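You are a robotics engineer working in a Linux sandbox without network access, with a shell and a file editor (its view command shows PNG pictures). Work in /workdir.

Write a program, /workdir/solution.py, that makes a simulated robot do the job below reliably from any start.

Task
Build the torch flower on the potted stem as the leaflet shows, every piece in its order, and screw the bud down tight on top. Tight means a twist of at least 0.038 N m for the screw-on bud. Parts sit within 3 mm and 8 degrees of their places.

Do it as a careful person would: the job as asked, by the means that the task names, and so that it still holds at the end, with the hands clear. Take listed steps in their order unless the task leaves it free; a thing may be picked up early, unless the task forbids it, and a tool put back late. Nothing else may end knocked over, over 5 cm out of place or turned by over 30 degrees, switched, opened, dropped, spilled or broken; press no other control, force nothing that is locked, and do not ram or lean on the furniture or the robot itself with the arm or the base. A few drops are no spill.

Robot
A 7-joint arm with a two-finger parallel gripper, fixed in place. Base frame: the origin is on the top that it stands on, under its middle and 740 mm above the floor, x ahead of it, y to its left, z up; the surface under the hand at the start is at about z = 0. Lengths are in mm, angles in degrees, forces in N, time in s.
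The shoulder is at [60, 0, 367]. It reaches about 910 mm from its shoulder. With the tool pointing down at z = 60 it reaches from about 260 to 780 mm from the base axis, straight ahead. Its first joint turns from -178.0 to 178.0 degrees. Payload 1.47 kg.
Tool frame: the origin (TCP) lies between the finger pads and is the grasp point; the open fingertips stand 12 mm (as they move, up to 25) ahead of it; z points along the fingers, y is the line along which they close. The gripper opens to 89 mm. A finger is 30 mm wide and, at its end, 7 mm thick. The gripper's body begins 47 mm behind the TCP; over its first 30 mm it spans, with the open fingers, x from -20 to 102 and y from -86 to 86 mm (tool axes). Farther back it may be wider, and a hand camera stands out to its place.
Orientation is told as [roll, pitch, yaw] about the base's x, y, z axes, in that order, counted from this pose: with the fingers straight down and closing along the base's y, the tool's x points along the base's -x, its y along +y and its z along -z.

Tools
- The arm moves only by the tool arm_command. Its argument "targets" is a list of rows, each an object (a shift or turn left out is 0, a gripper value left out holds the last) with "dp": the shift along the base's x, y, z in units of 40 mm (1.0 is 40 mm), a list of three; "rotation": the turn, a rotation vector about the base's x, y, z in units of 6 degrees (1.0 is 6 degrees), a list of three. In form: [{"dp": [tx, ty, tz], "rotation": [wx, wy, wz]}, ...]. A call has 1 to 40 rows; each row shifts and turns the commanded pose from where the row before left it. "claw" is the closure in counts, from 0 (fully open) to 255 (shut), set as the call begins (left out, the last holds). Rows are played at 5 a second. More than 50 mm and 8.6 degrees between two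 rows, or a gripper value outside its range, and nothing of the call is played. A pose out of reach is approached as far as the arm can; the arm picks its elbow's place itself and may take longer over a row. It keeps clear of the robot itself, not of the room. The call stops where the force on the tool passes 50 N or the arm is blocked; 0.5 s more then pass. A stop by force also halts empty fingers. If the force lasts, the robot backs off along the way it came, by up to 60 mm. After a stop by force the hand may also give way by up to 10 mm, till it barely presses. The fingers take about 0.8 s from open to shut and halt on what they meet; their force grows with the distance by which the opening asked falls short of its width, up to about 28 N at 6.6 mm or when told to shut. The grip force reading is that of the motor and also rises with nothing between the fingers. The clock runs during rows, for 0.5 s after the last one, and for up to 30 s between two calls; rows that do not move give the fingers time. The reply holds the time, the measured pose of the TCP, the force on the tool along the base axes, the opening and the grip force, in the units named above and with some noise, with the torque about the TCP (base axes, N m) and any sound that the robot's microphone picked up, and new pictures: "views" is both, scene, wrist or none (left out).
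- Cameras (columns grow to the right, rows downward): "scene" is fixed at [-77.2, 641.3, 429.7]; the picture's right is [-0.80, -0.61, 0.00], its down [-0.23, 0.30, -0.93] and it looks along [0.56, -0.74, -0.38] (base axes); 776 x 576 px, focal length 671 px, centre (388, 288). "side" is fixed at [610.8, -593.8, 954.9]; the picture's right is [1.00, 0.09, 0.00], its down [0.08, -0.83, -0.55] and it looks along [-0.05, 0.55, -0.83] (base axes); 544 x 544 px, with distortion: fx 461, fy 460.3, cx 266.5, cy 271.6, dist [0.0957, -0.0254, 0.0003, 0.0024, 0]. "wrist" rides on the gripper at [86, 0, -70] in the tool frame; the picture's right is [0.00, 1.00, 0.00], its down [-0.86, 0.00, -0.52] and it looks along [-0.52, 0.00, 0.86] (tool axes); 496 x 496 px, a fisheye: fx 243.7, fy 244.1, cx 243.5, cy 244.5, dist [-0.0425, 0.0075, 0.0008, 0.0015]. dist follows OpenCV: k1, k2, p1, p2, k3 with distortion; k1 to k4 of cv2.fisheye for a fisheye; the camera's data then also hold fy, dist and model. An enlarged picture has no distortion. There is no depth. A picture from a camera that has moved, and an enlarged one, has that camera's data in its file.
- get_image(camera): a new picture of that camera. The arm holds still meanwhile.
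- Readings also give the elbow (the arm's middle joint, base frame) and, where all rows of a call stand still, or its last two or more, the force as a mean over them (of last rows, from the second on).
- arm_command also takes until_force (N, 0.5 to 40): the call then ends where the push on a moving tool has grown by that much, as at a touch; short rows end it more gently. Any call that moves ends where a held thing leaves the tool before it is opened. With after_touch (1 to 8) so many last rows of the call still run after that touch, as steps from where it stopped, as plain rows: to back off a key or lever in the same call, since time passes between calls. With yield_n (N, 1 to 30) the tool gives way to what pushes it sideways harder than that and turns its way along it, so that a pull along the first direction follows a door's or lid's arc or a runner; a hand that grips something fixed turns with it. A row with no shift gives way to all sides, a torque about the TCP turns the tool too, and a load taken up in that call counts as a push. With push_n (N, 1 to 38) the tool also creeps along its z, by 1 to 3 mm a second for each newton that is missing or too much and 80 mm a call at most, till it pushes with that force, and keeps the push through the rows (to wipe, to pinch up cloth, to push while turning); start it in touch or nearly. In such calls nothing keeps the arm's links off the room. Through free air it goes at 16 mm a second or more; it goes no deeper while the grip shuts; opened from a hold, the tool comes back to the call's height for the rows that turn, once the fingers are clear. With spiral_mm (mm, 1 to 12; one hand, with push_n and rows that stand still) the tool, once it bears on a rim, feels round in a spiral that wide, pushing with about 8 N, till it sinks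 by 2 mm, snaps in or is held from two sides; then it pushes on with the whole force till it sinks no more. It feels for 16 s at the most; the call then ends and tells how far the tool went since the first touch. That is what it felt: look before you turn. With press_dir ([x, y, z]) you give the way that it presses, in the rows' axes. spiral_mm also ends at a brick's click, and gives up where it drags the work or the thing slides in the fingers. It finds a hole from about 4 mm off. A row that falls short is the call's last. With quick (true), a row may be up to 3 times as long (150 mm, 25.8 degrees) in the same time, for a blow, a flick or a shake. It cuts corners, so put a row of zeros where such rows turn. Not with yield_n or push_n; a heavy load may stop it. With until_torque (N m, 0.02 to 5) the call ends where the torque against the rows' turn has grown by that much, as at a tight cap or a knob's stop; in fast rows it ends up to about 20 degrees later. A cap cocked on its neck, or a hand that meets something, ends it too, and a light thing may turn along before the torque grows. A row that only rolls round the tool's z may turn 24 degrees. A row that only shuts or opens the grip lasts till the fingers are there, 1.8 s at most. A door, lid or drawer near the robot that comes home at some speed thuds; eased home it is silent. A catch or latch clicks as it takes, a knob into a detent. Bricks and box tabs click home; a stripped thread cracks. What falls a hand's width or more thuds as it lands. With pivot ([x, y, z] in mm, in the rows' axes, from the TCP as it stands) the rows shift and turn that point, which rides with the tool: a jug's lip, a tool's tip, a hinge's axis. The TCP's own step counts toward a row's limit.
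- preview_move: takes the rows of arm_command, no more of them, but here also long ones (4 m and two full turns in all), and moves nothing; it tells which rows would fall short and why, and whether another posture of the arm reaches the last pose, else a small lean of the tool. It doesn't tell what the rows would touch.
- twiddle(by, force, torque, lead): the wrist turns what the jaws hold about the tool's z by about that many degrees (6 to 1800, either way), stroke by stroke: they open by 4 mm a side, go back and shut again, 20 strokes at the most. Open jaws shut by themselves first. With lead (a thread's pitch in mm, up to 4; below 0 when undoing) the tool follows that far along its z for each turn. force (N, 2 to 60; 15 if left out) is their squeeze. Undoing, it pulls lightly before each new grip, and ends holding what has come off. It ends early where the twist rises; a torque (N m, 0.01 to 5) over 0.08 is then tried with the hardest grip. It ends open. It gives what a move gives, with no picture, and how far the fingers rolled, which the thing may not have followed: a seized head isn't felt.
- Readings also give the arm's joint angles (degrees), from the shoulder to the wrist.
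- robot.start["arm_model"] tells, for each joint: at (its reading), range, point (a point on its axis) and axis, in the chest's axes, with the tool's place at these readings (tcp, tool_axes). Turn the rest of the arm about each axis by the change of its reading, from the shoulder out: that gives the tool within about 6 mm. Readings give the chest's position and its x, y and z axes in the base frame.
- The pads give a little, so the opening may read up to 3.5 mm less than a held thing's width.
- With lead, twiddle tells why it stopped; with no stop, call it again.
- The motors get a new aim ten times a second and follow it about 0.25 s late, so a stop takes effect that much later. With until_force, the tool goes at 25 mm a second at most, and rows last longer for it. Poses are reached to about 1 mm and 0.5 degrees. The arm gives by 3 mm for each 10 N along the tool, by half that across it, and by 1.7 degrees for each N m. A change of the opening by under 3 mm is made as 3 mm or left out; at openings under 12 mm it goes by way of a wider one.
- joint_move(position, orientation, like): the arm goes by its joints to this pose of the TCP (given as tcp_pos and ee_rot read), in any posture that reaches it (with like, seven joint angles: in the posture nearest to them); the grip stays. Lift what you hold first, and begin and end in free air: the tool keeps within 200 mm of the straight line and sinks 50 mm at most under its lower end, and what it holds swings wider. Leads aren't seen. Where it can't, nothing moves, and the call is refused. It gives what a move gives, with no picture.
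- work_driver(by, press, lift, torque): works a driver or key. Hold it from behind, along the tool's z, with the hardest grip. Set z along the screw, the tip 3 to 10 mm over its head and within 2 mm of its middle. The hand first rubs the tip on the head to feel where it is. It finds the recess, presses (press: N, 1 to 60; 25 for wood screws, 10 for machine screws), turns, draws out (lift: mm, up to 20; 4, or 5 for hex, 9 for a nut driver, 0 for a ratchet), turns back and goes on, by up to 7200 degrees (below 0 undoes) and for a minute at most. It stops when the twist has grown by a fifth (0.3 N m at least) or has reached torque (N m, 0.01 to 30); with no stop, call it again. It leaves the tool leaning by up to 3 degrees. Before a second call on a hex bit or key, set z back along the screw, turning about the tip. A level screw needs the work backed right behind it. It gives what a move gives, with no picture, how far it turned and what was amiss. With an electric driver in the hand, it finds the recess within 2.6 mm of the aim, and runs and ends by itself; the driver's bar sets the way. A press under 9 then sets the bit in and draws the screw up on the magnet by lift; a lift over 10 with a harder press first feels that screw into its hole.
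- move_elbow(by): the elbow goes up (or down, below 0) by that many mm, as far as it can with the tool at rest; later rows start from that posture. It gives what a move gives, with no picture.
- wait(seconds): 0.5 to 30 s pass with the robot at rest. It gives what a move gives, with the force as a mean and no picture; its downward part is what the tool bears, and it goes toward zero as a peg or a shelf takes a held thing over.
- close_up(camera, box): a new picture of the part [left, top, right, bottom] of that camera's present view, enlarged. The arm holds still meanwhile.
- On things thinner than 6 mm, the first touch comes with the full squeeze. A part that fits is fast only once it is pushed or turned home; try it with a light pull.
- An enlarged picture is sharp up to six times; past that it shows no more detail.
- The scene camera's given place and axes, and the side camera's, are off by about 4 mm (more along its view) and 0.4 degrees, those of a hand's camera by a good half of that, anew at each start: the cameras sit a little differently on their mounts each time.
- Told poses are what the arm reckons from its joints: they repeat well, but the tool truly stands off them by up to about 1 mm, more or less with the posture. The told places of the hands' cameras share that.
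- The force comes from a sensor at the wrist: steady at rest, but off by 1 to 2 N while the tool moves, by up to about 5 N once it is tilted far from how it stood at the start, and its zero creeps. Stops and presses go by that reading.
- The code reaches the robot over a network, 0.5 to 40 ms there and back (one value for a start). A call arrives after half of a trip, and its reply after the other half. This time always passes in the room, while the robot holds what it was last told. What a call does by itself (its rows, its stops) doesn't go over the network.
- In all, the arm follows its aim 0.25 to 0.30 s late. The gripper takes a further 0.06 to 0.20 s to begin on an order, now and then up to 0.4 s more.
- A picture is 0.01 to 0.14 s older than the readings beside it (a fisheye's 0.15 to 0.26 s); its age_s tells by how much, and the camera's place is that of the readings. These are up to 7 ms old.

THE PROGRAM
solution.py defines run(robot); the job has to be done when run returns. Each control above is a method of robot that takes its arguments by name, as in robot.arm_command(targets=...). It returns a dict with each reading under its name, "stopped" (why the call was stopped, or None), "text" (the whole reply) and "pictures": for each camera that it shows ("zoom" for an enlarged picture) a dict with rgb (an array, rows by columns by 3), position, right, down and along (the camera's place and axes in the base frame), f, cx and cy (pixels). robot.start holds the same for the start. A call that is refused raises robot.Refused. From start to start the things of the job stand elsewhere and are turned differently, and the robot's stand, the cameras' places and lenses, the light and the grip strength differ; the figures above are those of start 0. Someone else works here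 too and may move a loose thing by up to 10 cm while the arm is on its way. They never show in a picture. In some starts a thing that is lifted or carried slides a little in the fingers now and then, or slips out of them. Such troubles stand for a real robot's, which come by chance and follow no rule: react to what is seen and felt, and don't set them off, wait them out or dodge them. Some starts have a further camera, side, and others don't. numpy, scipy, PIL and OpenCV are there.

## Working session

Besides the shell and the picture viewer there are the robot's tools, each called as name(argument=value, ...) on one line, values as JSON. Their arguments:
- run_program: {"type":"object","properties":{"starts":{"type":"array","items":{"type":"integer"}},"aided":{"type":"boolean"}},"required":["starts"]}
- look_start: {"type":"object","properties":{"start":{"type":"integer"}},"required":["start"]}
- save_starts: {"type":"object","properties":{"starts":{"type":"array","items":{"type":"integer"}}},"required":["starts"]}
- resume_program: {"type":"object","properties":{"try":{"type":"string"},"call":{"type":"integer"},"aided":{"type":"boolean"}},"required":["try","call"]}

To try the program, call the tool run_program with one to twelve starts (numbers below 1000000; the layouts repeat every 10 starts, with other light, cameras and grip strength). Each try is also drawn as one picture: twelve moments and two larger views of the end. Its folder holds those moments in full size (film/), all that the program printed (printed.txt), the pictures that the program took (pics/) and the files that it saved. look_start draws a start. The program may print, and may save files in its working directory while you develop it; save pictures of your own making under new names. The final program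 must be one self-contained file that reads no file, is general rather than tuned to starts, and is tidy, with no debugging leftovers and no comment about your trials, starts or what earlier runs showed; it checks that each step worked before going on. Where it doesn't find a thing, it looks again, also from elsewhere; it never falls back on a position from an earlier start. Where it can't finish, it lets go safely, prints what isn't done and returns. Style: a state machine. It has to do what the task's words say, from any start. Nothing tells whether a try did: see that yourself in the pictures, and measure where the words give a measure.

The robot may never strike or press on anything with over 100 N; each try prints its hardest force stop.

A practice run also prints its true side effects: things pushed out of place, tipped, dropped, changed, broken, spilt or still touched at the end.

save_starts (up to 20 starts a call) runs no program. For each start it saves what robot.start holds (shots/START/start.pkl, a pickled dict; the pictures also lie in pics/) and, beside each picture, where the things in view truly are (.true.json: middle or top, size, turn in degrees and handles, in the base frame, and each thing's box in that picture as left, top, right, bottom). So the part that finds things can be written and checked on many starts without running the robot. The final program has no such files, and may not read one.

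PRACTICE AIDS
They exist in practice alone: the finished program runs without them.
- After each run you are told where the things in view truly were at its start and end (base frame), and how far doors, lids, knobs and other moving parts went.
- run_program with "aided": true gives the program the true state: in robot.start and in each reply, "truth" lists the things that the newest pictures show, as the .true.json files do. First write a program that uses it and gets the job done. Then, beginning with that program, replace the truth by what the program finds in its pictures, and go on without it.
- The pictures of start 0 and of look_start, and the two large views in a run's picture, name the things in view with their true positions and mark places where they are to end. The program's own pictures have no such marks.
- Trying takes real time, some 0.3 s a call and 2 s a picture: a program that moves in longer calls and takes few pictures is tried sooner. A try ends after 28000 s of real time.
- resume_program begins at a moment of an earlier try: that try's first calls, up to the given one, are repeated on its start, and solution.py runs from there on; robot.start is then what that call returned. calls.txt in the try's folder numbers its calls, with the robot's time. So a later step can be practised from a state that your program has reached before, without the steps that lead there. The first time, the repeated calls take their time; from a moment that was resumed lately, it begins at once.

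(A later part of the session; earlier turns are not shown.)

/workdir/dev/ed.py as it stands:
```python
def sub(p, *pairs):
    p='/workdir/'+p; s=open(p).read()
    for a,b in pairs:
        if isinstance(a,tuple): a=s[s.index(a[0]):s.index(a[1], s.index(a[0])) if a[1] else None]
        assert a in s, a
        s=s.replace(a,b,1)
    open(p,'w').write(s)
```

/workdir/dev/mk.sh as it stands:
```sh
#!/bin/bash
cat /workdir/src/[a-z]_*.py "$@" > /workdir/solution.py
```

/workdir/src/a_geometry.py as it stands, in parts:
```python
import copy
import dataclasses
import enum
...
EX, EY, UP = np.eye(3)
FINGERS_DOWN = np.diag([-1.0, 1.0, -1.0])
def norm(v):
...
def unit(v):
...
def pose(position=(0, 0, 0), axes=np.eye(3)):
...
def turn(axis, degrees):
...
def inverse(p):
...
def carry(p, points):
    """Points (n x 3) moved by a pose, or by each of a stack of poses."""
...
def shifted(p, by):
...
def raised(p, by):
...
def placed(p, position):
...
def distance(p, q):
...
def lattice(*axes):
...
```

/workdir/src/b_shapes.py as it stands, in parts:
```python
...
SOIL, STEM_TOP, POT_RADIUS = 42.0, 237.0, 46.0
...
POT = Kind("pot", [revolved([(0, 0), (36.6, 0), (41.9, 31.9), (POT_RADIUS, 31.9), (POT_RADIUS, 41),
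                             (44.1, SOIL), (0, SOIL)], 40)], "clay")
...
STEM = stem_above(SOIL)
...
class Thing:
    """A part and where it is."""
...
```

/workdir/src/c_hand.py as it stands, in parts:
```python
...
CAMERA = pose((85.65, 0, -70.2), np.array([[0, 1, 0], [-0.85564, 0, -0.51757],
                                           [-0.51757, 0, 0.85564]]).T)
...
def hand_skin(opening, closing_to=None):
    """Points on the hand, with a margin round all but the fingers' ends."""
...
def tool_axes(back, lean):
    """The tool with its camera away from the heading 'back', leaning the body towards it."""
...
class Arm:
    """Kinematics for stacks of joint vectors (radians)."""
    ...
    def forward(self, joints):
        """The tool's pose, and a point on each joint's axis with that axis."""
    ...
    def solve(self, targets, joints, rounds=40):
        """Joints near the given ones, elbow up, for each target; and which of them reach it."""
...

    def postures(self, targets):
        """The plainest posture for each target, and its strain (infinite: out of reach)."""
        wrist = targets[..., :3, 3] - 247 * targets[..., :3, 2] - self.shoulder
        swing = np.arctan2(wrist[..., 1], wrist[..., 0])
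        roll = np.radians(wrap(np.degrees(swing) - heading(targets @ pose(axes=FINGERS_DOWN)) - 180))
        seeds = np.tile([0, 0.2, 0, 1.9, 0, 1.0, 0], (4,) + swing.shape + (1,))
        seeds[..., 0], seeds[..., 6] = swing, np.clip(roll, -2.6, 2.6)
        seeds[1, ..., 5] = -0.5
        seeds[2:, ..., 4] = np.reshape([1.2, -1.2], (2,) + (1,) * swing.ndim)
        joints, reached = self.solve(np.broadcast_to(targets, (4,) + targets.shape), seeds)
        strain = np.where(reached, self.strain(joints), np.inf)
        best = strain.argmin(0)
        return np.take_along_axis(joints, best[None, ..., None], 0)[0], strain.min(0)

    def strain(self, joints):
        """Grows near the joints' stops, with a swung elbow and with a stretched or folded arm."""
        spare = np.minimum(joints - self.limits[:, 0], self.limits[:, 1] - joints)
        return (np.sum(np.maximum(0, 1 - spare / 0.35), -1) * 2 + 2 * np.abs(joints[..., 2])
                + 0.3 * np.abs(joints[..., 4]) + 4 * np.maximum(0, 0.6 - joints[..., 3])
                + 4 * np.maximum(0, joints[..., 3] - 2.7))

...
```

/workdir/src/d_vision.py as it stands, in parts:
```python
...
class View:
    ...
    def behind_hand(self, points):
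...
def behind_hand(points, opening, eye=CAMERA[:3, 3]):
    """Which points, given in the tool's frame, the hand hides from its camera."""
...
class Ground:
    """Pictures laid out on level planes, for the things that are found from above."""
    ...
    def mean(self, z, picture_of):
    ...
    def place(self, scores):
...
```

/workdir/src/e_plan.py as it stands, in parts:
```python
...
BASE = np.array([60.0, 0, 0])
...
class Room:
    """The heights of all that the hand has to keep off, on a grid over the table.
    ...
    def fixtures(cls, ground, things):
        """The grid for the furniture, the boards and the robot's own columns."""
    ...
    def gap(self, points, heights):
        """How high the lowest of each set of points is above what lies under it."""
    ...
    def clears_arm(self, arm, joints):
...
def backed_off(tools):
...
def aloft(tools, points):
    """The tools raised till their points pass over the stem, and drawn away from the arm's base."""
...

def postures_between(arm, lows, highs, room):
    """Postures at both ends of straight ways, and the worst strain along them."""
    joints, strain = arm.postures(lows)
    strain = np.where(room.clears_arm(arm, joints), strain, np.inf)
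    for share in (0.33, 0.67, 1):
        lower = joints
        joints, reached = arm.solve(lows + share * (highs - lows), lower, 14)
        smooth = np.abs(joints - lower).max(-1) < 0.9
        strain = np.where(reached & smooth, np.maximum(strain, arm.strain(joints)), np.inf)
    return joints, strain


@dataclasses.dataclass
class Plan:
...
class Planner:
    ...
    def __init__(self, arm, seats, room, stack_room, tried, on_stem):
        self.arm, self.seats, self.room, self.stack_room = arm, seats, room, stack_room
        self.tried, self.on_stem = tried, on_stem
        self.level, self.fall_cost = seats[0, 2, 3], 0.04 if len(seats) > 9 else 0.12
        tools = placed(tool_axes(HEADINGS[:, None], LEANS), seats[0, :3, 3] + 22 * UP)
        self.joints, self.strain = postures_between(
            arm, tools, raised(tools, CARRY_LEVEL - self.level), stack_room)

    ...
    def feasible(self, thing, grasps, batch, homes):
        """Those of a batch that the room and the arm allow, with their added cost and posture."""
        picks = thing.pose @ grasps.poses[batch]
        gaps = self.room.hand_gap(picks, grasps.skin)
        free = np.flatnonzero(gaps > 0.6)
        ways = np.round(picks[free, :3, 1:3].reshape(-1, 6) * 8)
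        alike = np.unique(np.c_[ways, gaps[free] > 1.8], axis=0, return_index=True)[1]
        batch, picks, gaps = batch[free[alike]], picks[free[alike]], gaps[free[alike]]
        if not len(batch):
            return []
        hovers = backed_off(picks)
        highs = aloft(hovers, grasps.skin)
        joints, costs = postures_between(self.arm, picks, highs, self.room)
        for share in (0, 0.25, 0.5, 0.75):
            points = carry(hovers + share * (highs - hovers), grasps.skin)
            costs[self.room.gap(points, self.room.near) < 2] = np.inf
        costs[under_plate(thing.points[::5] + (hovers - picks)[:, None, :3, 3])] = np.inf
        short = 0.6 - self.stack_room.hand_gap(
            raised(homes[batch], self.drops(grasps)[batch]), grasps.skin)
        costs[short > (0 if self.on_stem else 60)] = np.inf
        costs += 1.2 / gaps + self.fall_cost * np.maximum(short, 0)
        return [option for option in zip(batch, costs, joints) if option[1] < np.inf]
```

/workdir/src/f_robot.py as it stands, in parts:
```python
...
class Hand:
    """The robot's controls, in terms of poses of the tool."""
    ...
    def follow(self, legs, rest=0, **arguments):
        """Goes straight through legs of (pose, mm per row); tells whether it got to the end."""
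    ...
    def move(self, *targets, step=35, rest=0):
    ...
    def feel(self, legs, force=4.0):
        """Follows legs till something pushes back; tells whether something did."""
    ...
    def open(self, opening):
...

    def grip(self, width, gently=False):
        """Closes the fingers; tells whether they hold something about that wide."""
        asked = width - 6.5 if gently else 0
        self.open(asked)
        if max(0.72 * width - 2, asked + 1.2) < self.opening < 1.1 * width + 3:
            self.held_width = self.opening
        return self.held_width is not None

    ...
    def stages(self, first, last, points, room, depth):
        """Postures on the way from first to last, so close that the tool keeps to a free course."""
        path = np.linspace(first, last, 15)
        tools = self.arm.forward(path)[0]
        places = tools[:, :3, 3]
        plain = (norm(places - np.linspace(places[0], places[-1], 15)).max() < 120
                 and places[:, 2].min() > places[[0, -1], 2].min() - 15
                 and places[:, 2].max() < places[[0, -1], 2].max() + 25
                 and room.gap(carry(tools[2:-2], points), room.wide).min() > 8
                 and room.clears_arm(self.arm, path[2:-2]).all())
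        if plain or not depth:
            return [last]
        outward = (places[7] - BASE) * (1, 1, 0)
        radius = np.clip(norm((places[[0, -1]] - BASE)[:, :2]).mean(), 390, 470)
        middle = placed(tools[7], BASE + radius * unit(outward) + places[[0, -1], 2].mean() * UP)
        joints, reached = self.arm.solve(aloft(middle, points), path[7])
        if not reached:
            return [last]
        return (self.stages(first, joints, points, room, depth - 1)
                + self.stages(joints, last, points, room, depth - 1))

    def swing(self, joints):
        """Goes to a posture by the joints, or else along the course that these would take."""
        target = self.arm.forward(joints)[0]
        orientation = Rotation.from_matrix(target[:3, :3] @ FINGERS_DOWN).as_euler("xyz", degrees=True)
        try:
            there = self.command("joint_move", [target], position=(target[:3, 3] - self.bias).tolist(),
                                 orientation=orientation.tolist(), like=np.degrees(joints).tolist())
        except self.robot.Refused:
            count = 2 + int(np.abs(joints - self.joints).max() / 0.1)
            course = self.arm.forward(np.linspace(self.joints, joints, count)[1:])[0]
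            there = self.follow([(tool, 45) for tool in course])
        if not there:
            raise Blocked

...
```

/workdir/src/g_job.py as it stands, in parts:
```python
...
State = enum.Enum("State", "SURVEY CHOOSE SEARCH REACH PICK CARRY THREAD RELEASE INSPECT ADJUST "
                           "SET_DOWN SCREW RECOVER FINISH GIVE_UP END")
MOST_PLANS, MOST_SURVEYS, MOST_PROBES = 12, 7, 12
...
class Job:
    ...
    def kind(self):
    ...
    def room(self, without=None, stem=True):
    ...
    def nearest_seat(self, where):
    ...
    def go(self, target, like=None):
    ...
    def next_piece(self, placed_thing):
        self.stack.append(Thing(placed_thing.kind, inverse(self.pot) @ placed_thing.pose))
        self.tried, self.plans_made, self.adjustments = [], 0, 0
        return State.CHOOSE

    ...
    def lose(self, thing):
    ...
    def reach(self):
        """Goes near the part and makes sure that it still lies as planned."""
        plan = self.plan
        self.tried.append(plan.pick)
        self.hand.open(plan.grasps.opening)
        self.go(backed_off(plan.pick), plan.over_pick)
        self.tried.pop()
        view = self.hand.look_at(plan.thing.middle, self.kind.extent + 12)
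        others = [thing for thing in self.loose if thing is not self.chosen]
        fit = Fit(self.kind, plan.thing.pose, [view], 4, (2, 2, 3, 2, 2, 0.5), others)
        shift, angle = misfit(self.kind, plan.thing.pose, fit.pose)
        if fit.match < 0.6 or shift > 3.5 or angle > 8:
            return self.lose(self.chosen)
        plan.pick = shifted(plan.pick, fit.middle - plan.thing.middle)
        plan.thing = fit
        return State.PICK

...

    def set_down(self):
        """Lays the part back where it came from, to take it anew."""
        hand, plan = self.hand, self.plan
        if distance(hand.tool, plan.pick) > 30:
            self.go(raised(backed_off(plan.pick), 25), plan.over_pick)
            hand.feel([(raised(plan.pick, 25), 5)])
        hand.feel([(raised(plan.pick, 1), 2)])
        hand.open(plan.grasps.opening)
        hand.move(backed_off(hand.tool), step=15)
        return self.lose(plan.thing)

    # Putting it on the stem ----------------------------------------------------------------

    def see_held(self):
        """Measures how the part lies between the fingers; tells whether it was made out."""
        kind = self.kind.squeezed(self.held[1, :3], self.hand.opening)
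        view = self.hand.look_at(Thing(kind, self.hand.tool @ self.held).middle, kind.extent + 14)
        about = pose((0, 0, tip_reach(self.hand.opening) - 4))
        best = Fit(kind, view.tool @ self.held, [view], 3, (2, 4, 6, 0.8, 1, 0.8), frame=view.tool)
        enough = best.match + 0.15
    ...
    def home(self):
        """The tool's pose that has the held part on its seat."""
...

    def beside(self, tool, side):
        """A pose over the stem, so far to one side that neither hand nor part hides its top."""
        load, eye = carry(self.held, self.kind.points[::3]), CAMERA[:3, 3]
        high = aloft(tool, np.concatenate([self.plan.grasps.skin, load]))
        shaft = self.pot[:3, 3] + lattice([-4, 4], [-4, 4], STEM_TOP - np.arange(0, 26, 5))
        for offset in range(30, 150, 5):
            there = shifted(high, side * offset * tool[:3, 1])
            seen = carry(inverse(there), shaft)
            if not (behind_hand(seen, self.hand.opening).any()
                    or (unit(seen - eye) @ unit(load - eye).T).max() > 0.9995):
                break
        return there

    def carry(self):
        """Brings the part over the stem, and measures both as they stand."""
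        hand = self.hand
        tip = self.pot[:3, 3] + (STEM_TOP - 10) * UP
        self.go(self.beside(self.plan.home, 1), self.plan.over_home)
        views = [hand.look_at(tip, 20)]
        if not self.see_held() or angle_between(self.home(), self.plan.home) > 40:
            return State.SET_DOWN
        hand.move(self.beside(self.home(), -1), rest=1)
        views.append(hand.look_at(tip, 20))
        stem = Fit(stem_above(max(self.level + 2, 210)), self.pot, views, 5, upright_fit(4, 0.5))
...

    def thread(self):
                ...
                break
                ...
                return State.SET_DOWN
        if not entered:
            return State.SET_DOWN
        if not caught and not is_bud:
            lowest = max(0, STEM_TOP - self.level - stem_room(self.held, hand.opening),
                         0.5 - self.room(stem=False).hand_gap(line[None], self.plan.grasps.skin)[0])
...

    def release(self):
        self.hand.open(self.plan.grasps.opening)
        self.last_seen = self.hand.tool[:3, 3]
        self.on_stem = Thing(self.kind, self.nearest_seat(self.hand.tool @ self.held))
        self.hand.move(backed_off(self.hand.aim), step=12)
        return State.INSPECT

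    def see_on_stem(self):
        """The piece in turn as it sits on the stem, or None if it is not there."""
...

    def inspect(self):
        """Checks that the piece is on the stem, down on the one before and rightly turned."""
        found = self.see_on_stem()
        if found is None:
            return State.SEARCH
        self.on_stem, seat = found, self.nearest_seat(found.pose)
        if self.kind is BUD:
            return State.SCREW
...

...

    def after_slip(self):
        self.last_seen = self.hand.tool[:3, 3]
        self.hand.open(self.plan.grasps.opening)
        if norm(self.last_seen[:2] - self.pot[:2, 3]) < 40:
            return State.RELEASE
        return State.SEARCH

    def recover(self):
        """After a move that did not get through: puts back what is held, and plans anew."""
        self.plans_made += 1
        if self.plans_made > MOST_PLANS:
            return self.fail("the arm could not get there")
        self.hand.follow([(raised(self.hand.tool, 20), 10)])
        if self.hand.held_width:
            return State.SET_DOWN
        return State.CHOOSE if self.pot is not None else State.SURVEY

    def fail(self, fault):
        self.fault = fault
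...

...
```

```bash
cd /workdir; python dev/lg.py 015_start37 'c37[5-9] ' 'ZZZ' j | grep -n -E 'CHOOSE|plan|found|EXC|left|THREAD|RELEASE|block' | cut -c1-200 | head -50; grep -l "held thing left" runs/*/calls.txt runs/*/log.txt 2>/dev/null | head -20; ls runs | tr '\n' ' '
```

```text
4:  found ribbon bow 0.79 [398.4,23.0,13.6] err[-0.6,-0.0,3.6] tilt 89.9/90  1.3s
5:CHOOSE 1 ribbon bow
6:  plan cost 10.3 lean 90 wtilt 1 contact 3.1 drop 0 width 66.4 pick [409.5,12.9,24.1] |REACH
21:  !EXC Blocked() |RECOVER
24:  !EXC Slipped()
34:  found ribbon bow 0.87 [571.4,-189.5,24.4] err[-0.6,1.5,-2.6] tilt 87.8/90  1.2s
35:CHOOSE 1 ribbon bow
36:  plan cost 6.4 lean 90 wtilt 6 contact 7.6 drop 0 width 66.4 pick [565.0,-191.4,37.6] |REACH
51:  fit#143 stem 1.00 moved [-0.5,-0.7,-0.0] 0.0deg err[-1.1,0.1] |THREAD
54:   c430 457s arm_c {38,uf5} [509.9,-94.9,67.7] F [-0.4,-0.5,0.2] T 0.0 w 63.6 [14,85,-6,52,-41,118,148] |RELEASE
57:  !EXC Blocked() |RECOVER
59:CHOOSE 1 ribbon bow
60:  plan cost 6.4 lean 90 wtilt 6 contact 7.6 drop 0 width 66.4 pick [565.3,-191.1,37.1] |SEARCH
70:  found ribbon bow NONE 0.2s
71:CHOOSE 1 ribbon bow
72:  plan cost 6.4 lean 90 wtilt 6 contact 7.6 drop 0 width 66.4 pick [565.3,-191.1,37.1] |SEARCH |SURVEY
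99:  found ribbon bow NONE 0.5s
101:CHOOSE 1 ribbon bow
102:  plan cost 6.4 lean 90 wtilt 6 contact 7.6 drop 0 width 66.4 pick [565.3,-191.1,37.1] |SEARCH |SURVEY
131:  found ribbon bow NONE 0.6s
133:CHOOSE 1 ribbon bow
134:  plan cost 6.4 lean 90 wtilt 6 contact 7.6 drop 0 width 66.4 pick [565.3,-191.1,37.1] |GIVE_UP |FINISH
runs/011_start33/log.txt
runs/013_start23/log.txt
runs/014_start23/log.txt
runs/015_start37/log.txt
002_start2 003_start2 004_start9 005_start9 006_start9 007_start1 008_start2 008_start6 009_start20 009_start21 009_start22 009_start23 009_start24 009_start25 009_start26 009_start27 009_start28 009_start29 010_start33 010_start37 011_start33 012_start33 013_start23 014_start23 015_start23 015_start37 
```

```bash
cd /workdir; python dev/lg.py 015_start37 'c37[5-9] ' 'ZZZ' j | sed -n '7,58p' | cut -c1-210; for r in 011_start33 013_start23 014_start23; do echo $r; grep -B2 "held thing left" runs/$r/log.txt | cut -c1-170; done
```

```text
   c380 375s arm_c {1,claw: 30} [374.9,170.6,290.5] F [0.1,-0.1,0.2] T 0.01 w 78.4 [28,-36,0,164,0,28,0]
   c381 377s joint {[410.6,12.8,278.5]} [410.9,12.1,279.5] F [-0.2,0.0,-0.3] T -0.01 w 78.4 [1,-19,1,144,0,55,44]
   c382 379s arm_c {8} [410.4,12.9,69.6] F [-0.1,-0.2,0.3] T 0.0 w 78.4 [1,16,1,152,-2,13,46]
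  fit#134 ribbon bow 0.82 moved [0.0,0.1,-0.7] 0.3deg err[-0.6,0.0,2.9] tilt 89.9/90 |PICK
   c384 380s arm_c {1} [410.2,12.8,68.3] F [-0.4,-0.3,0.0] T 0.0 w 78.4 [1,16,1,152,-2,12,46]
   c385 383s arm_c {15,uf4.0} [410.5,12.8,23.0] F [-0.1,-0.1,0.1] T 0.0 w 78.4 [2,26,0,150,-2,4,46]
   c386 389s arm_c {1,claw: 255} [410.5,13.0,23.5] F [-0.3,-0.2,0.7] T 0.0 w 73.6 [2,26,0,150,-2,4,46]
   c387 390s arm_c {4,uf12} [411.0,13.5,36.9] F [0.0,-0.3,-0.1] T 0.0 w 73.6 [2,23,0,151,-2,7,46] |CARRY
   c388 392s arm_c {8} [410.5,12.6,284.9] F [-0.3,-0.2,-0.2] T 0.0 w 73.6 [1,-20,1,144,0,56,44]
   c389 394s joint {[450.3,-7.3,306.9]} [450.8,-7.4,307.1] F [-0.8,-0.3,-0.3] T 0.02 w 73.6 [12,19,-1,100,-19,102,95]
   c390 396s joint {[397.4,-2.1,324.1]} [397.6,-1.1,324.7] F [-0.5,-0.5,0.1] T 0.02 w 73.6 [24,36,0,98,-36,130,155]
   c391 397s arm_c {3} [397.5,-1.3,324.7] F [-0.4,-0.5,0.0] T 0.0 w 73.6 [24,36,0,98,-35,130,155]
  fit#135 ribbon bow 0.92 moved [3.3,-3.6,-1.5] 2.3deg err[0.3,3.2,-0.3] tilt 1.7/2 yawerr -0.1
   c394 400s arm_c {10} [602.3,-172.8,319.5] F [-0.6,-0.4,-0.2] T 0.02 w 73.3 [8,84,-17,20,-61,131,106] out of reach,approached as far as the arm can: row 9 (row 9: the arm is stretched; sho
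  !EXC Blocked() |RECOVER
   c395 401s arm_c {2} [602.5,-172.6,340.2] F [-0.6,-0.5,0.3] T 0.02 w 63.3 [10,78,-19,28,-58,129,107] |SET_DOWN
   c396 403s joint {[496.1,-176.8,333.9]} [495.9,-176.6,334.4] F [-0.4,-0.5,-0.2] T -0.01 w 0.0 [3,38,0,85,-52,118,120] heard: thud,thud
  !EXC Slipped()
   c397 405s arm_c {1,claw: 30} [496.0,-176.7,334.4] F [-0.3,-0.6,0.0] T -0.03 w 78.4 [3,38,0,85,-52,118,120] |SEARCH
   c398 406s arm_c {1,claw: 255} [496.0,-176.7,334.3] F [-0.4,-0.5,-0.1] T -0.01 w 0.0 [3,38,0,85,-52,118,120]
   c399 408s joint {[471.8,-227.8,312.9]} [471.7,-227.3,313.2] F [-0.5,-0.3,0.2] T 0.0 w 0.0 [-16,12,-1,105,-24,80,55]
   c400 410s joint {[430.4,-289.8,290.6]} [430.5,-290.0,291.1] F [-0.1,-0.2,0.1] T 0.01 w 0.0 [-37,-10,-1,144,0,23,0]
   c401 411s arm_c {3} [430.7,-289.9,290.0] F [-0.4,0.0,-0.1] T 0.01 w 0.0 [-37,-10,-1,144,0,23,0]
   c404 414s joint {[496.0,-176.8,290.3]} [496.2,-177.6,289.8] F [-0.7,0.0,0.3] T 0.01 w 0.0 [-23,-10,1,144,0,22,0]
   c405 416s arm_c {3} [495.7,-176.6,289.6] F [-0.3,-0.1,0.1] T 0.01 w 0.0 [-23,-10,1,144,0,22,0]
   c408 417s joint {[528.0,-50.0,290.3]} [528.6,-49.8,290.8] F [-0.2,-0.1,0.2] T 0.0 w 0.0 [-6,-10,0,144,0,22,0]
   c409 418s arm_c {3} [528.3,-49.6,289.6] F [-0.5,0.0,0.0] T 0.0 w 0.0 [-6,-10,0,144,0,22,0]
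  found ribbon bow 0.87 [571.4,-189.5,24.4] err[-0.6,1.5,-2.6] tilt 87.8/90  1.2s
CHOOSE 1 ribbon bow
  plan cost 6.4 lean 90 wtilt 6 contact 7.6 drop 0 width 66.4 pick [565.0,-191.4,37.6] |REACH
   c412 422s arm_c {1,claw: 30} [528.4,-49.6,289.6] F [-0.3,-0.1,-0.1] T 0.01 w 78.8 [-6,-10,0,144,0,22,0]
   c413 426s joint {[561.8,-188.8,282.6]} [561.8,-188.7,282.4] F [-0.3,-0.1,0.3] T 0.0 w 78.8 [-18,11,-2,112,-2,51,132]
   c414 428s arm_c {8} [561.5,-188.8,81.8] F [0.0,-0.1,0.0] T 0.0 w 78.8 [-19,33,-2,118,-3,23,134]
  fit#141 ribbon bow 0.85 moved [0.3,0.4,-0.4] 2.3deg err[-0.4,1.9,-3.1] tilt 90.0/90 |PICK
   c416 428s arm_c {1} [562.4,-188.0,81.9] F [-0.4,-0.2,0.2] T 0.01 w 78.8 [-19,33,-2,118,-3,23,134]
   c417 432s arm_c {15,uf4.0} [566.1,-191.4,35.7] F [-0.6,-0.3,-0.1] T 0.0 w 78.8 [-18,41,-2,115,-2,18,133]
   c418 434s arm_c {1,claw: 255} [566.5,-191.4,37.5] F [-1.3,0.5,3.2] T 0.01 w 63.6 [-18,40,-2,115,-2,18,134]
   c419 435s arm_c {4,uf12} [567.5,-191.7,51.0] F [-0.2,-0.1,-0.4] T 0.0 w 63.6 [-18,38,-2,116,-2,20,133] |CARRY
   c420 438s arm_c {8} [566.8,-191.3,301.9] F [-0.1,-0.4,0.0] T 0.01 w 63.6 [-17,11,-3,109,-2,54,132]
   c421 439s joint {[494.4,-73.3,312.7]} [494.6,-73.3,312.7] F [-0.2,-0.1,-0.2] T 0.0 w 63.6 [1,26,2,88,-20,105,140]
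   c422 440s joint {[399.2,-0.0,323.9]} [399.8,-0.0,323.7] F [-0.7,-0.7,0.1] T 0.02 w 63.6 [23,36,0,97,-36,131,155]
   c423 442s arm_c {3} [399.6,-0.0,323.9] F [-0.7,-0.7,0.3] T 0.02 w 63.6 [23,36,0,97,-36,131,155]
  fit#142 ribbon bow 0.93 moved [-0.3,0.9,-0.4] 4.1deg err[-3.3,-1.6,-0.7] tilt 3.2/2 yawerr 0.1
   c426 444s arm_c {7} [533.6,-114.0,319.8] F [-0.8,-0.5,-0.1] T 0.05 w 63.6 [14,53,-7,69,-51,126,134]
  fit#143 stem 1.00 moved [-0.5,-0.7,-0.0] 0.0deg err[-1.1,0.1] |THREAD
   c428 445s arm_c {4} [509.8,-95.3,253.7] F [-0.6,-0.5,-0.1] T 0.02 w 63.6 [16,56,-6,74,-46,122,143]
   c429 449s arm_c {14,uf3.5} [510.0,-95.1,231.3] F [-0.7,-0.6,0.3] T 0.02 w 63.6 [16,58,-6,73,-45,121,144]
   c430 457s arm_c {38,uf5} [509.9,-94.9,67.7] F [-0.4,-0.5,0.2] T 0.0 w 63.6 [14,85,-6,52,-41,118,148] |RELEASE
   c431 458s arm_c {1,claw: 30} [509.9,-94.9,67.7] F [-0.7,-0.3,0.0] T 0.06 w 78.1 [14,85,-6,52,-41,118,148]
   c432 460s arm_c {4} [531.6,-69.2,70.1] F [-0.4,-0.3,0.3] T 0.01 w 78.1 [16,100,-9,23,-42,129,138] out of reach,approached as far as the arm can: row 4 (row 4: the arm is stretched; short 
  !EXC Blocked() |RECOVER
   c433 460s arm_c {2} [531.1,-69.3,89.1] F [-0.8,-0.4,-0.1] T 0.05 w 78.1 [15,90,-4,37,-45,126,143]
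011_start33
   c187 201s arm_c {'targets': 15, 'until_force': 4.0} [260.5, -237.3, 45.9] F [-0.1, 1.2, 0.0] T -0.08 w 78.3 [-59, 34, -9, 131, 43, 60, 10] joints allow a turn about th
   c188 202s arm_c {'targets': 1, 'claw': 255} [260.0, -237.8, 47.1] F [-0.8, 2.5, 7.0] T -0.06 w 59.9 [-60, 34, -9, 131, 43, 61, 10] mean force: [-0.63, 1.88, 4.39] join
   c189 203s arm_c {'targets': 4, 'until_force': 12} [260.1, -238.6, 55.2] F [-0.1, 1.0, 0.1] T -0.07 w 33.5 [-59, 33, -10, 131, 42, 61, 10] ! stopped in row 3: the held 
--
CARRY 11 medium petal cup real 893s
   c1422 1568s arm_c {'targets': 7} [232.8, -588.2, 302.9] F [0.5, 2.1, -0.2] T -0.02 w 39.7 [-71, 30, -4, 81, 2, 70, 72] joints allow a turn about the tool's z of: [110.
   c1423 1570s joint {'position': [238.3, -346.0, 303.4], 'like': [-62.8, -13.9, -0.0, 135.6, -0.0, 58.3, 83.6]} [251.3, -457.2, 324.3] F [0.8, 2.2, 0.3] T -0.01 w 31.3 [
013_start23
   c80 86s arm_c {'targets': 2} [319.2, -574.0, 71.3] F [0.2, 0.1, 0.1] T 0.01 w 73.0 [-65, 51, -1, 85, 1, 44, -27]
   c81 88s arm_c {'targets': 1, 'claw': 255} [319.7, -574.0, 71.7] F [0.1, -1.0, 2.6] T 0.0 w 44.2 [-65, 51, -1, 86, 1, 43, -27]
   c82 89s arm_c {'targets': 2} [319.0, -573.6, 71.2] F [0.0, -0.1, 0.0] T 0.0 w 28.8 [-65, 51, 0, 85, 1, 44, -27] ! stopped in row 2: the held thing left the tool; the c
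014_start23
   c134 186s arm_c {'targets': 1, 'claw': 92} [319.9, -575.5, 54.1] F [0.2, 0.3, -0.1] T -0.01 w 57.0 [-64, 53, -2, 84, 2, 43, -3]
   c135 187s arm_c {'targets': 2} [319.9, -575.5, 54.1] F [0.1, 0.3, 0.1] T -0.01 w 57.0 [-64, 53, -2, 84, 2, 43, -3]
   c136 188s arm_c {'targets': 1, 'claw': 102} [319.8, -575.4, 54.3] F [0.3, 0.2, 0.0] T -0.01 w 54.1 [-64, 53, -2, 84, 2, 43, -3] ! stopped in row 1: the held thing left
   c137 189s arm_c {'targets': 2} [319.9, -575.4, 54.4] F [0.4, 0.2, 0.0] T -0.01 w 54.4 [-64, 53, -2, 84, 2, 43, -3]
   c138 190s arm_c {'targets': 1, 'claw': 111} [319.8, -575.2, 55.0] F [0.0, 0.9, 1.4] T -0.01 w 49.3 [-64, 53, -2, 84, 2, 43, -3]
   c139 191s arm_c {'targets': 2} [319.9, -575.1, 54.0] F [0.3, 0.2, 0.0] T -0.01 w 53.1 [-64, 53, -2, 84, 2, 43, -3] ! stopped in row 2: the held thing left the tool; th
--
   c162 216s arm_c {'targets': 1, 'claw': 92} [321.1, -575.5, 61.7] F [0.3, 0.3, 0.3] T -0.01 w 57.0 [-64, 52, -2, 84, 2, 44, -3]
   c163 217s arm_c {'targets': 2} [321.1, -575.5, 61.7] F [0.3, 0.3, 0.1] T -0.01 w 57.0 [-64, 52, -2, 84, 2, 44, -3]
   c164 218s arm_c {'targets': 1, 'claw': 102} [321.1, -575.3, 61.9] F [0.1, 0.2, 0.0] T -0.01 w 62.1 [-64, 52, -2, 84, 2, 44, -3] ! stopped in row 1: the held thing left
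   c165 220s arm_c {'targets': 2} [321.1, -575.4, 61.9] F [0.2, 0.3, 0.0] T -0.01 w 53.8 [-64, 52, -2, 84, 2, 44, -3]
   c166 221s arm_c {'targets': 1, 'claw': 111} [321.1, -575.2, 62.1] F [0.4, 0.3, 0.1] T -0.01 w 54.1 [-64, 52, -2, 84, 2, 44, -3] ! stopped in row 1: the held thing left
--
   c193 251s arm_c {'targets': 2} [240.6, -581.5, 55.0] F [0.3, 0.6, 0.1] T -0.01 w 46.7 [-71, 49, -2, 92, 2, 39, 13]
   c194 252s arm_c {'targets': 1, 'claw': 131} [240.6, -581.4, 55.4] F [0.2, 0.7, 0.7] T -0.01 w 42.2 [-71, 49, -2, 92, 2, 39, 13]
   c195 252s arm_c {'targets': 2} [240.6, -581.4, 55.3] F [0.2, 0.4, -0.3] T -0.01 w 45.4 [-71, 49, -2, 92, 2, 39, 13] ! stopped in row 2: the held thing left the tool; t
--
   c220 281s arm_c {'targets': 1, 'claw': 122} [240.5, -581.7, 63.0] F [0.3, 0.1, 0.4] T -0.01 w 46.4 [-72, 48, -2, 92, 2, 40, 14]
   c221 282s arm_c {'targets': 2} [240.4, -581.7, 62.9] F [0.5, 0.3, 0.3] T -0.01 w 46.4 [-72, 48, -2, 92, 2, 40, 14]
   c222 284s arm_c {'targets': 1, 'claw': 131} [240.4, -581.5, 63.2] F [0.2, 0.2, -0.2] T -0.01 w 45.4 [-72, 48, -2, 92, 2, 40, 14] ! stopped in row 1: the held thing lef
   c223 286s arm_c {'targets': 2} [240.3, -581.4, 63.2] F [0.4, 0.3, -0.2] T -0.01 w 44.8 [-72, 48, -2, 92, 2, 40, 14] ! stopped in row 2: the held thing left the tool; t
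```

```bash
cd /workdir; cat > /tmp/e1.py <<'EOF'
exec(open('dev/ed.py').read())
sub('src/e_plan.py',
 (('def postures_between(', '@dataclasses.dataclass'),
'''def postures_over(arm, tools, highs, room):
    """Postures high over the tools from which the arm can go down and in, and the worst strain."""
    over, strain = arm.postures(highs)
    joints, descent = over, backed_off(tools) - highs
    for step in [highs + share * descent for share in (0.33, 0.67, 1)] + [tools]:
        higher = joints
        joints, reached = arm.solve(step, higher, 14)
        smooth = np.abs(joints - higher).max(-1) < 0.9
        strain = np.where(reached & smooth, np.maximum(strain, arm.strain(joints)), np.inf)
    return over, np.where(room.clears_arm(arm, joints), strain, np.inf)


'''),
 ('self.joints, self.strain = postures_between(\n', 'self.joints, self.strain = postures_over(\n'),
 ('joints, costs = postures_between(', 'joints, costs = postures_over('),
)
sub('src/c_hand.py',
 ('strain = np.where(reached, self.strain(joints), np.inf)\n        best', 'strain = np.where(reached & (np.abs(joints[..., 4]) < 1.8), self.strain(joints), np.inf)\n        best'),
 ('4 * np.maximum(0, 0.6 - joints[..., 3])', '4 * np.maximum(0, 1 - joints[..., 3]) ** 2'),
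 ('    def postures(self, targets):', '''    def bent_to(self, joints, place):
        """The posture with the same wrist that has the tool at a place."""
        for _ in range(15):
            tool, points, axes = self.forward(joints)
            levers = np.cross(axes, tool[:3, 3] - points).T * [1, 1, 0, 1, 0, 0, 0]
            joints = joints + np.clip(np.linalg.pinv(levers, 0.03) @ (place - tool[:3, 3]), -0.2, 0.2)
            joints = np.clip(joints, self.limits[:, 0] + 0.05, self.limits[:, 1] - 0.05)
        return joints

    def postures(self, targets):'''),
)
sub('src/f_robot.py',
 (('        radius = np.clip(norm((places', '        return (self.stages(first'),
'''        radius = np.clip(norm((places[[0, -1]] - BASE)[:, :2]).mean(), 390, 470)
        joints = self.arm.bent_to(path[7], BASE + radius * unit(outward) + places[[0, -1], 2].mean() * UP)
        joints = self.arm.bent_to(joints, aloft(self.arm.forward(joints)[0], points)[:3, 3])
'''),
 ('''        orientation = Rotation.from_matrix(target[:3, :3] @ FINGERS_DOWN).as_euler("xyz", degrees=True)
''', '''        axes = target[:3, :3] @ FINGERS_DOWN
        yaw = math.degrees(math.atan2(axes[1, 0], axes[0, 0]))
        rest = turn(UP, -yaw)[:3, :3] @ axes
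        orientation = np.degrees(np.arctan2(-rest[[1, 2], [2, 0]], rest[[1, 0], [1, 0]])).tolist() + [yaw]
'''),
 ('orientation=orientation.tolist()', 'orientation=orientation'),
)
EOF
python /tmp/e1.py; cat dev/lib.py | head -60; cat dev/t12.py
```

```text
import glob,pickle,sys,time,json
for f in sorted(glob.glob('/workdir/src/[a-z]_*.py')): exec(compile(open(f).read(),f,'exec'))
sys.path.insert(0,'/workdir/dev'); from sheet import sheet
np.set_printoptions(precision=2, suppress=True, linewidth=170)
def mkview(l,lens):
    p=l['pic']; told=pose(p['position'],squared_up([p['right'],p['down'],p['along']]))
    v=View(p,told@inverse(CAMERA),l['last']['grip_width'],lens); v.tag=l['tag']; return v
def overlay(v,things,im=None,col=(0,255,255)):
    im=v.rgb.copy() if im is None else im
    for t in things:
        for p in outline(v,t.kind.mesh,t.pose,np.zeros(v.size[::-1],np.uint8))[1]: im[int(round(p[1])),int(round(p[0]))]=col; im[int(round(p[1]))+1,int(round(p[0]))]=col
    return im
KINDS={k.name:k for k in [MOSS,BOW,LEAVES,SLEEVE,CALYX,LARGE_WHORL,MEDIUM_WHORL,SMALL_WHORL,WIDE_CUP,MEDIUM_CUP,NARROW_CUP,BUD,POT,STEM]}
class Log:
    def __init__(s,name):
        d=glob.glob(f'/workdir/runs/{name}*')[-1]; s.d=pickle.load(open(d+'/log.pkl','rb')); s.lens=Lens(); s.lens.seat=s.d['seat']; s.lens.cast=s.d['cast']; s.c={}
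        s.n=len(s.d['views']); s.fits=s.d['fits']
    def __getitem__(s,i):
        if i not in s.c:
            r=s.d['views'][i]; v=View({**r['pic'],'rgb':cv2.imdecode(r['pic']['rgb'],1)},r['tool'],r['opening'],s.lens); v.id=i; v.truth=r['truth']; v.state=r['state']; s.c[i]=v
        return s.c[i]
    def wide(s,i): return s.d['views'][i]['pic'].get('model')=='fisheye'
    def showfits(s,ids,out='/workdir/v/a.png',cols=4,size=400):
        ims=[];lab=[]
        for i in ids:
            f=s.fits[i]
            for j in f['views']:
                k=KINDS[f['kind']]
                im=overlay(s[j],[Thing(k,f['guess'])],col=(0,0,255)); ims.append(overlay(s[j],[Thing(k,f['pose'])],im)); lab.append(f"#{i} v{j} {f['kind']} {f['match']:.2f}")
        sheet(ims,out,cols,size,lab)
exec(open('/workdir/dev/lib.py').read())
K={k.name:k for k,_ in LEAFLET}; K['pot']=POT; K['stem']=STEM
for s in map(int,sys.argv[1:]):
    D=pickle.load(open(f'runs/009_start{s}/log.pkl','rb')); H,B,T=pickle.load(open(f'dev/scene{s}.pkl','rb'))
    T=[Thing(K[n],p) for n,p in T]; T=T[:2]+[t for t in T[2:] if any(u['name']==t.kind.name and norm(u['centre']-t.middle)<9 for u in D['known'])]
    class G: furniture=lambda:H; boards=lambda:B
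    fixed=Room.fixtures(G,T); arm=Arm(D['start'])
    pot=T[0].pose; z=SOIL; stack=[T[0]]; loose=T[2:]; print(s,'pot',pot[:2,3])
    for k,yaw in LEAFLET:
        seat=raised(pot,z if k is not BUD else 233)@turn(UP,yaw); z+=k.rise
        t=next((t for t in loose if t.kind is k),None)
        if t:
            loose.remove(t); t0=time.time(); seats=seat@spins(k if k is not BOW else MOSS)
            p=Planner(arm,seats,Room(fixed,loose+stack+[T[1]]),Room(fixed,loose+stack),[],False).best(t)
            r=norm(t.middle[:2]-[60,0])
            if p:
                g=inverse(p.thing.pose)@p.pick; i=np.argmin(np.abs(p.grasps.poses-g).sum((1,2)))
                print(f'  {k.name[:9]:9} r{r:.0f} t{tilt(t.pose):.0f} cost {p.cost:.1f} lean {p.grasps.leans[i]} wtilt {180-tilt(p.pick):.0f} con {p.grasps.contact[i]:.1f} drop {max(0,STEM_TOP-seat[2,3]-p.grasps.stem_room[i]):.0f}',f'{time.time()-t0:.1f}s')
            else: print('  ',k.name,r,tilt(t.pose),'NO PLAN')
        stack.append(Thing(k,seat))
```

```bash
cd /workdir; cat > /tmp/e2.py <<'EOF'
exec(open('dev/ed.py').read())
sub('src/f_robot.py',
 ('if max(0.72 * width - 2, asked + 1.2) < self.opening < 1.1 * width + 3:', 'if max(width - 8, asked + 1.2) < self.opening < width + 3:'),
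)
sub('src/g_job.py',
 ('self.tried, self.plans_made, self.adjustments = [], 0, 0\n        return State.CHOOSE', 'self.on_stem, self.tried, self.plans_made, self.adjustments = None, [], 0, 0\n        return State.CHOOSE'),
 (('    def set_down(self):', '    # Putting it on the stem'),
'''    def set_down(self):
        """Lays the part back where it came from, or where the arm stands if it cannot get there."""
        hand, plan = self.hand, self.plan
        if distance(hand.tool, plan.pick) > 30:
            with contextlib.suppress(Blocked):
                self.go(raised(backed_off(plan.pick), 25), plan.over_pick)
                hand.feel([(raised(plan.pick, 25), 5)])
        part = Thing(self.kind, hand.aim @ self.held)
        hand.feel([(raised(hand.aim, plan.thing.points[:, 2].min() - part.points[:, 2].min()), 2)])
        part = Thing(self.kind, hand.tool @ self.held)
        hand.let_go(plan.grasps.opening)
        return self.lose(part)

'''),
 ('''        hand.open(plan.grasps.opening)
        hand.move(backed_off(plan.pick), step=15)
        return False''', '''        hand.let_go(plan.grasps.opening)
        return False'''),
 (('    def beside(self, tool, side):', '    def carry(self):'),
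'''    def beside(self, tool, side):
        """A pose over the stem, just so far off that neither hand nor part hides the stem's top."""
        load, eye = carry(self.held, self.kind.points[::3]), CAMERA[:3, 3]
        shaft = self.pot[:3, 3] + lattice([-4, 4], [-4, 4], STEM_TOP - np.arange(0, 26, 5))
        offsets = lattice(side * np.arange(30, 100, 6), np.arange(-120, 121, 15))
        offsets = offsets[norm(offsets).argsort()] @ [tool[:3, 1], np.cross(tool[:3, 1], UP)]
        poses = shifted(aloft(tool, np.concatenate([self.plan.grasps.skin, load])), offsets)
        joints, reached = self.hand.arm.solve(poses, self.plan.over_home)
        for there in poses[reached & (self.hand.arm.strain(joints) < 3)]:
            seen = carry(inverse(there), shaft)
            if not (behind_hand(seen, self.hand.opening).any()
                    or (unit(seen - eye) @ unit(load - eye).T).max() > 0.9995):
                return there
        return poses[0]

'''),
 ('''        if not entered:
            return State.SET_DOWN
''', '''        if not entered:
            return State.SET_DOWN
        self.on_stem = Thing(self.kind, self.home() @ self.held)
'''),
 (('    def release(self):', '    def see_on_stem(self):'),
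'''    def release(self):
        self.last_seen = self.hand.tool[:3, 3]
        self.on_stem = Thing(self.kind, self.nearest_seat(self.hand.tool @ self.held))
        self.hand.let_go(self.plan.grasps.opening)
        return State.INSPECT

'''),
 ('''        found = self.see_on_stem()
        if found is None:
            return State.SEARCH
        self.on_stem, seat = found, self.nearest_seat(found.pose)
''', '''        found = self.on_stem = self.see_on_stem()
        if found is None:
            return State.SEARCH
        seat = self.nearest_seat(found.pose)
'''),
 (('    def after_slip(self):', '    def fail(self, fault):'),
'''    def after_slip(self):
        """A part that left the fingers over the stem may be on it; else it has to be found."""
        self.last_seen = (self.hand.tool @ self.held)[:3, 3]
        return State.RELEASE if norm(self.last_seen[:2] - self.pot[:2, 3]) < 15 else State.SEARCH

    def recover(self):
        """After a move that did not get through: lets go of what is held, and goes on from there."""
        self.plans_made += 1
        if self.plans_made > MOST_PLANS:
            return self.fail("the arm could not get there")
        if self.hand.held_width:
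            return State.RELEASE if self.on_stem else State.SET_DOWN
        self.hand.follow([(raised(backed_off(self.hand.tool), 20), 10)])
        if self.on_stem:
            return State.INSPECT
        return State.SURVEY if self.pot is None else State.CHOOSE

'''),
)
sub('src/f_robot.py',
 ('    def grip(self, width', '''    def let_go(self, opening):
        self.open(opening)
        self.follow([(backed_off(self.aim), 12)])

    def grip(self, width'''))
sub('src/a_geometry.py', ('import copy\n', 'import contextlib\nimport copy\n'))
EOF
python /tmp/e2.py; cat > dev/t24.py <<'EOF'
exec(open('/workdir/dev/lib.py').read())
D=pickle.load(open('runs/009_start23/log.pkl','rb')); arm=Arm(D['start'])
rng=np.random.default_rng(0)
fixed=np.zeros((2*Ground.COUNT,)*2,np.float32)
class G: furniture=lambda:np.zeros((Ground.COUNT,)*2,np.float32); boards=lambda:[]
pot=pose((480,-60,0)); room=Room(Room.fixtures(G,[]),[Thing(POT,pot),Thing(STEM,pot)])
h=Hand.__new__(Hand); h.arm=arm
pts=hand_skin(30)[::2]
def rnd(at=None):
    while 1:
        p=at if at is not None else BASE+rng.uniform(200,750)*turn(UP,rng.uniform(-108,105))[:3,0]
        t=aloft(placed(tool_axes(rng.uniform(0,360),rng.choice([0,20,38,38,46,46,60,90])),p),pts)
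        j,s=arm.postures(t[None])
        if s[0]<3: return j[0]
bad=0; ns=[]
for n in range(150):
    a,b=rnd(),rnd(pot[:3,3])
    st=h.stages(a,b,pts,room,3); ns.append(len(st))
    path=np.concatenate([np.linspace(p,q,15) for p,q in zip([a]+st,st)]); T=arm.forward(path)[0]
    g=room.gap(carry(T,pts),room.wide).min(); ok=room.clears_arm(arm,path).all()
    if g<8 or not ok or T[:,2,3].max()>380: bad+=1; print(n,len(st),g,ok,T[:,2,3].max(),np.degrees([a,b]).round().tolist())
print(bad,np.bincount(ns))
EOF
python dev/t24.py 2>&1 | tail -20; python dev/t12.py 23 27 | cut -c1-100
```

```text
94 4 63.132300752532274 False 324.0000000000001 [[112.0, 36.0, -0.0, 99.0, -62.0, 115.0, 142.0], [-39.0, 33.0, 0.0, 104.0, 58.0, 116.0, -145.0]]
111 4 24.999999999999943 False 297.3038479375383 [[119.0, 35.0, -0.0, 86.0, -32.0, 110.0, 148.0], [-15.0, 5.0, -0.0, 117.0, 14.0, 74.0, -142.0]]
146 2 -491.660070261878 False 323.99999999999966 [[112.0, -31.0, -0.0, 160.0, -52.0, 43.0, 97.0], [-21.0, 73.0, 0.0, 33.0, 38.0, 160.0, -144.0]]
3 [ 0 56 65 25  4]
23 pot [ 263.8  -746.52]
   moss disc 188.9376008298023 3.4052432655726146 NO PLAN
  leaf pair r395 t24 cost 7.8 lean 55 wtilt 32 con 4.9 drop 0 1.5s
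  stem slee r383 t10 cost 6.4 lean 62 wtilt 57 con 6.9 drop 0 3.8s
  calyx     r296 t1 cost 15.8 lean 20 wtilt 19 con 2.9 drop 33 1.0s
  large who r811 t0 cost 14.8 lean 62 wtilt 62 con 2.3 drop 0 2.1s
  medium wh r691 t0 cost 8.2 lean 55 wtilt 55 con 4.5 drop 0 1.5s
  wide peta r636 t0 cost 3.8 lean 38 wtilt 38 con 11.0 drop 0 1.5s
  medium pe r613 t1 cost 4.0 lean 20 wtilt 20 con 11.0 drop 0 1.3s
  narrow pe r699 t16 cost 4.7 lean 30 wtilt 18 con 11.0 drop 0 2.0s
27 pot [ 502.13 -104.99]
  leaf pair r353 t1 cost 7.3 lean 62 wtilt 63 con 8.8 drop 0 0.9s
  stem slee r222 t1 cost 7.5 lean 38 wtilt 39 con 9.7 drop 22 1.5s
  leaf pair r291 t0 cost 6.8 lean 38 wtilt 38 con 5.6 drop 3 0.9s
   stem sleeve 237.44510217232227 2.7122838947840244 NO PLAN
  calyx     r280 t0 cost 14.0 lean -36 wtilt 36 con 3.1 drop 0 0.9s
  large who r774 t0 cost 5.1 lean 38 wtilt 38 con 6.2 drop 0 0.9s
  medium wh r655 t0 cost 5.6 lean 30 wtilt 30 con 5.2 drop 0 0.9s
  small who r742 t0 cost 6.9 lean 30 wtilt 30 con 3.8 drop 0 1.5s
  wide peta r562 t1 cost 3.4 lean 30 wtilt 29 con 10.9 drop 0 0.7s
  medium pe r542 t1 cost 3.9 lean 10 wtilt 10 con 11.0 drop 0 0.7s
  narrow pe r670 t5 cost 4.0 lean 38 wtilt 37 con 11.0 drop 0 0.8s
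  screw-on  r407 t97 cost 4.8 lean 90 wtilt 10 con 18.0 drop 0 3.9s
```

```bash
cd /workdir; bash dev/mk.sh dev/dbg.py; python -c "import solution"
```

```text
(no output)
```

run_program(starts=[43,45], aided=true)

```text
start 43: the program ran to its end; ended at 840 s after 627 calls; force stops 0; side effects: none; picture: runs/016_start43/film.png
truly, at the start (base frame, mm): weighted stem pot middle [276.0, -383.0, 118.0], turned -162.0 degrees; moss disc middle [226.0, -90.0, 23.0], turned -78.0 degrees; ribbon bow middle [259.0, -240.0, 24.0], turned 154.0 degrees; leaf pair middle [452.0, 20.0, 25.0], turned 51.0 degrees; stem sleeve middle [484.0, -233.0, 8.0], turned 33.0 degrees; leaf pair middle [414.0, -122.0, 26.0], turned 50.0 degrees; stem sleeve middle [347.0, -248.0, 26.0], turned 31.0 degrees; calyx middle [311.0, -157.0, 24.0], turned -78.0 degrees; large whorl middle [418.0, -726.0, 26.0], turned -90.0 degrees; medium whorl middle [423.0, -585.0, 26.0], turned -90.0 degrees; small whorl middle [263.0, -758.0, 29.0], turned -81.0 degrees; wide petal cup middle [320.0, -576.0, 35.0], turned 56.0 degrees; medium petal cup middle [241.0, -582.0, 35.0], turned -87.0 degrees; narrow petal cup middle [129.0, -694.0, 17.0], turned -135.0 degrees; screw-on bud middle [309.0, 23.0, 12.0], turned 123.0 degrees; greenery board middle [336.0, -129.0, 13.0], turned -78.0 degrees
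truly, at the end (base frame, mm): weighted stem pot middle [275.0, -383.0, 118.0], turned -162.0 degrees; moss disc middle [276.0, -383.0, 46.0], turned 139.0 degrees; ribbon bow middle [273.0, -384.0, 57.0], turned 120.0 degrees; leaf pair middle [275.0, -383.0, 71.0], turned -60.0 degrees; stem sleeve middle [274.0, -383.0, 114.0], turned -64.0 degrees; leaf pair middle [276.0, -383.0, 101.0], turned 33.0 degrees; stem sleeve middle [276.0, -383.0, 85.0], turned -137.0 degrees; calyx middle [275.0, -385.0, 128.0], turned -97.0 degrees; large whorl middle [277.0, -381.0, 142.0], turned 46.0 degrees; medium whorl middle [278.0, -384.0, 157.0], turned -31.0 degrees; small whorl middle [275.0, -383.0, 176.0], turned 56.0 degrees; wide petal cup middle [276.0, -383.0, 196.0], turned -157.0 degrees; medium petal cup middle [275.0, -383.0, 212.0], turned -74.0 degrees; narrow petal cup middle [274.0, -383.0, 227.0], turned 145.0 degrees; screw-on bud middle [275.0, -383.0, 260.0], turned 102.0 degrees; greenery board middle [336.0, -129.0, 13.0], turned -78.0 degrees
0:survey choose reach pick carry thread release inspect; 5:choose reach pick search choose reach pick carry thread release inspect; 12:choose reach pick carry thread release inspect adjust release inspect; 13:choose reach pick carry thread release inspect screw finish

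start 45: the program ran to its end; ended at 602 s after 710 calls; force stops 0; side effects: none; picture: runs/016_start45/film.png
truly, at the start (base frame, mm): weighted stem pot middle [421.0, 270.0, 118.0], turned 21.0 degrees; moss disc middle [80.0, 236.0, 23.0], turned -4.0 degrees; ribbon bow middle [75.0, 314.0, 24.0], turned -4.0 degrees; leaf pair middle [137.0, 448.0, 26.0], turned -11.0 degrees; stem sleeve middle [-25.0, 421.0, 8.0], turned 116.0 degrees; leaf pair middle [237.0, 174.0, 12.0], turned -3.0 degrees; stem sleeve middle [275.0, 325.0, 8.0], turned 107.0 degrees; calyx middle [169.0, 368.0, 24.0], turned -32.0 degrees; large whorl middle [726.0, 418.0, 26.0], turned 0.0 degrees; medium whorl middle [586.0, 423.0, 26.0], turned 0.0 degrees; small whorl middle [735.0, 285.0, 29.0], turned 0.0 degrees; wide petal cup middle [570.0, 272.0, 35.0], turned -70.0 degrees; medium petal cup middle [583.0, 150.0, 17.0], turned -173.0 degrees; narrow petal cup middle [770.0, 204.0, 35.0], turned 67.0 degrees; screw-on bud middle [273.0, 516.0, 12.0], turned -107.0 degrees; greenery board middle [146.0, 331.0, 13.0], turned -4.0 degrees
truly, at the end (base frame, mm): weighted stem pot middle [421.0, 270.0, 118.0], turned 21.0 degrees; moss disc middle [421.0, 270.0, 47.0], turned -50.0 degrees; ribbon bow middle [75.0, 314.0, 24.0], turned -4.0 degrees; leaf pair middle [137.0, 448.0, 26.0], turned -11.0 degrees; stem sleeve middle [-25.0, 421.0, 8.0], turned 116.0 degrees; leaf pair middle [237.0, 174.0, 12.0], turned -3.0 degrees; stem sleeve middle [275.0, 325.0, 8.0], turned 107.0 degrees; calyx middle [169.0, 368.0, 24.0], turned -32.0 degrees; large whorl middle [726.0, 418.0, 26.0], turned 0.0 degrees; medium whorl middle [586.0, 423.0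, 26.0], turned 0.0 degrees; small whorl middle [735.0, 285.0, 29.0], turned 0.0 degrees; wide petal cup middle [570.0, 272.0, 35.0], turned -70.0 degrees; medium petal cup middle [583.0, 150.0, 17.0], turned -173.0 degrees; narrow petal cup middle [770.0, 204.0, 35.0], turned 67.0 degrees; screw-on bud middle [273.0, 516.0, 12.0], turned -107.0 degrees; greenery board middle [146.0, 331.0, 13.0], turned -4.0 degrees
Not done: ribbon bow, leaf pair, stem sleeve, leaf pair, stem sleeve, calyx, large whorl, medium whorl, small whorl, wide petal cup, medium petal cup, narrow petal cup, screw-on bud. Stopped at the ribbon bow: it could not be put on the stem.
0:survey choose reach pick carry thread release inspect; 1:choose reach search choose search survey choose reach search choose search survey choose reach search choose search survey choose reach search choose search survey choose reach search choose search survey choose reach search choose search survey choose give_up finish
```

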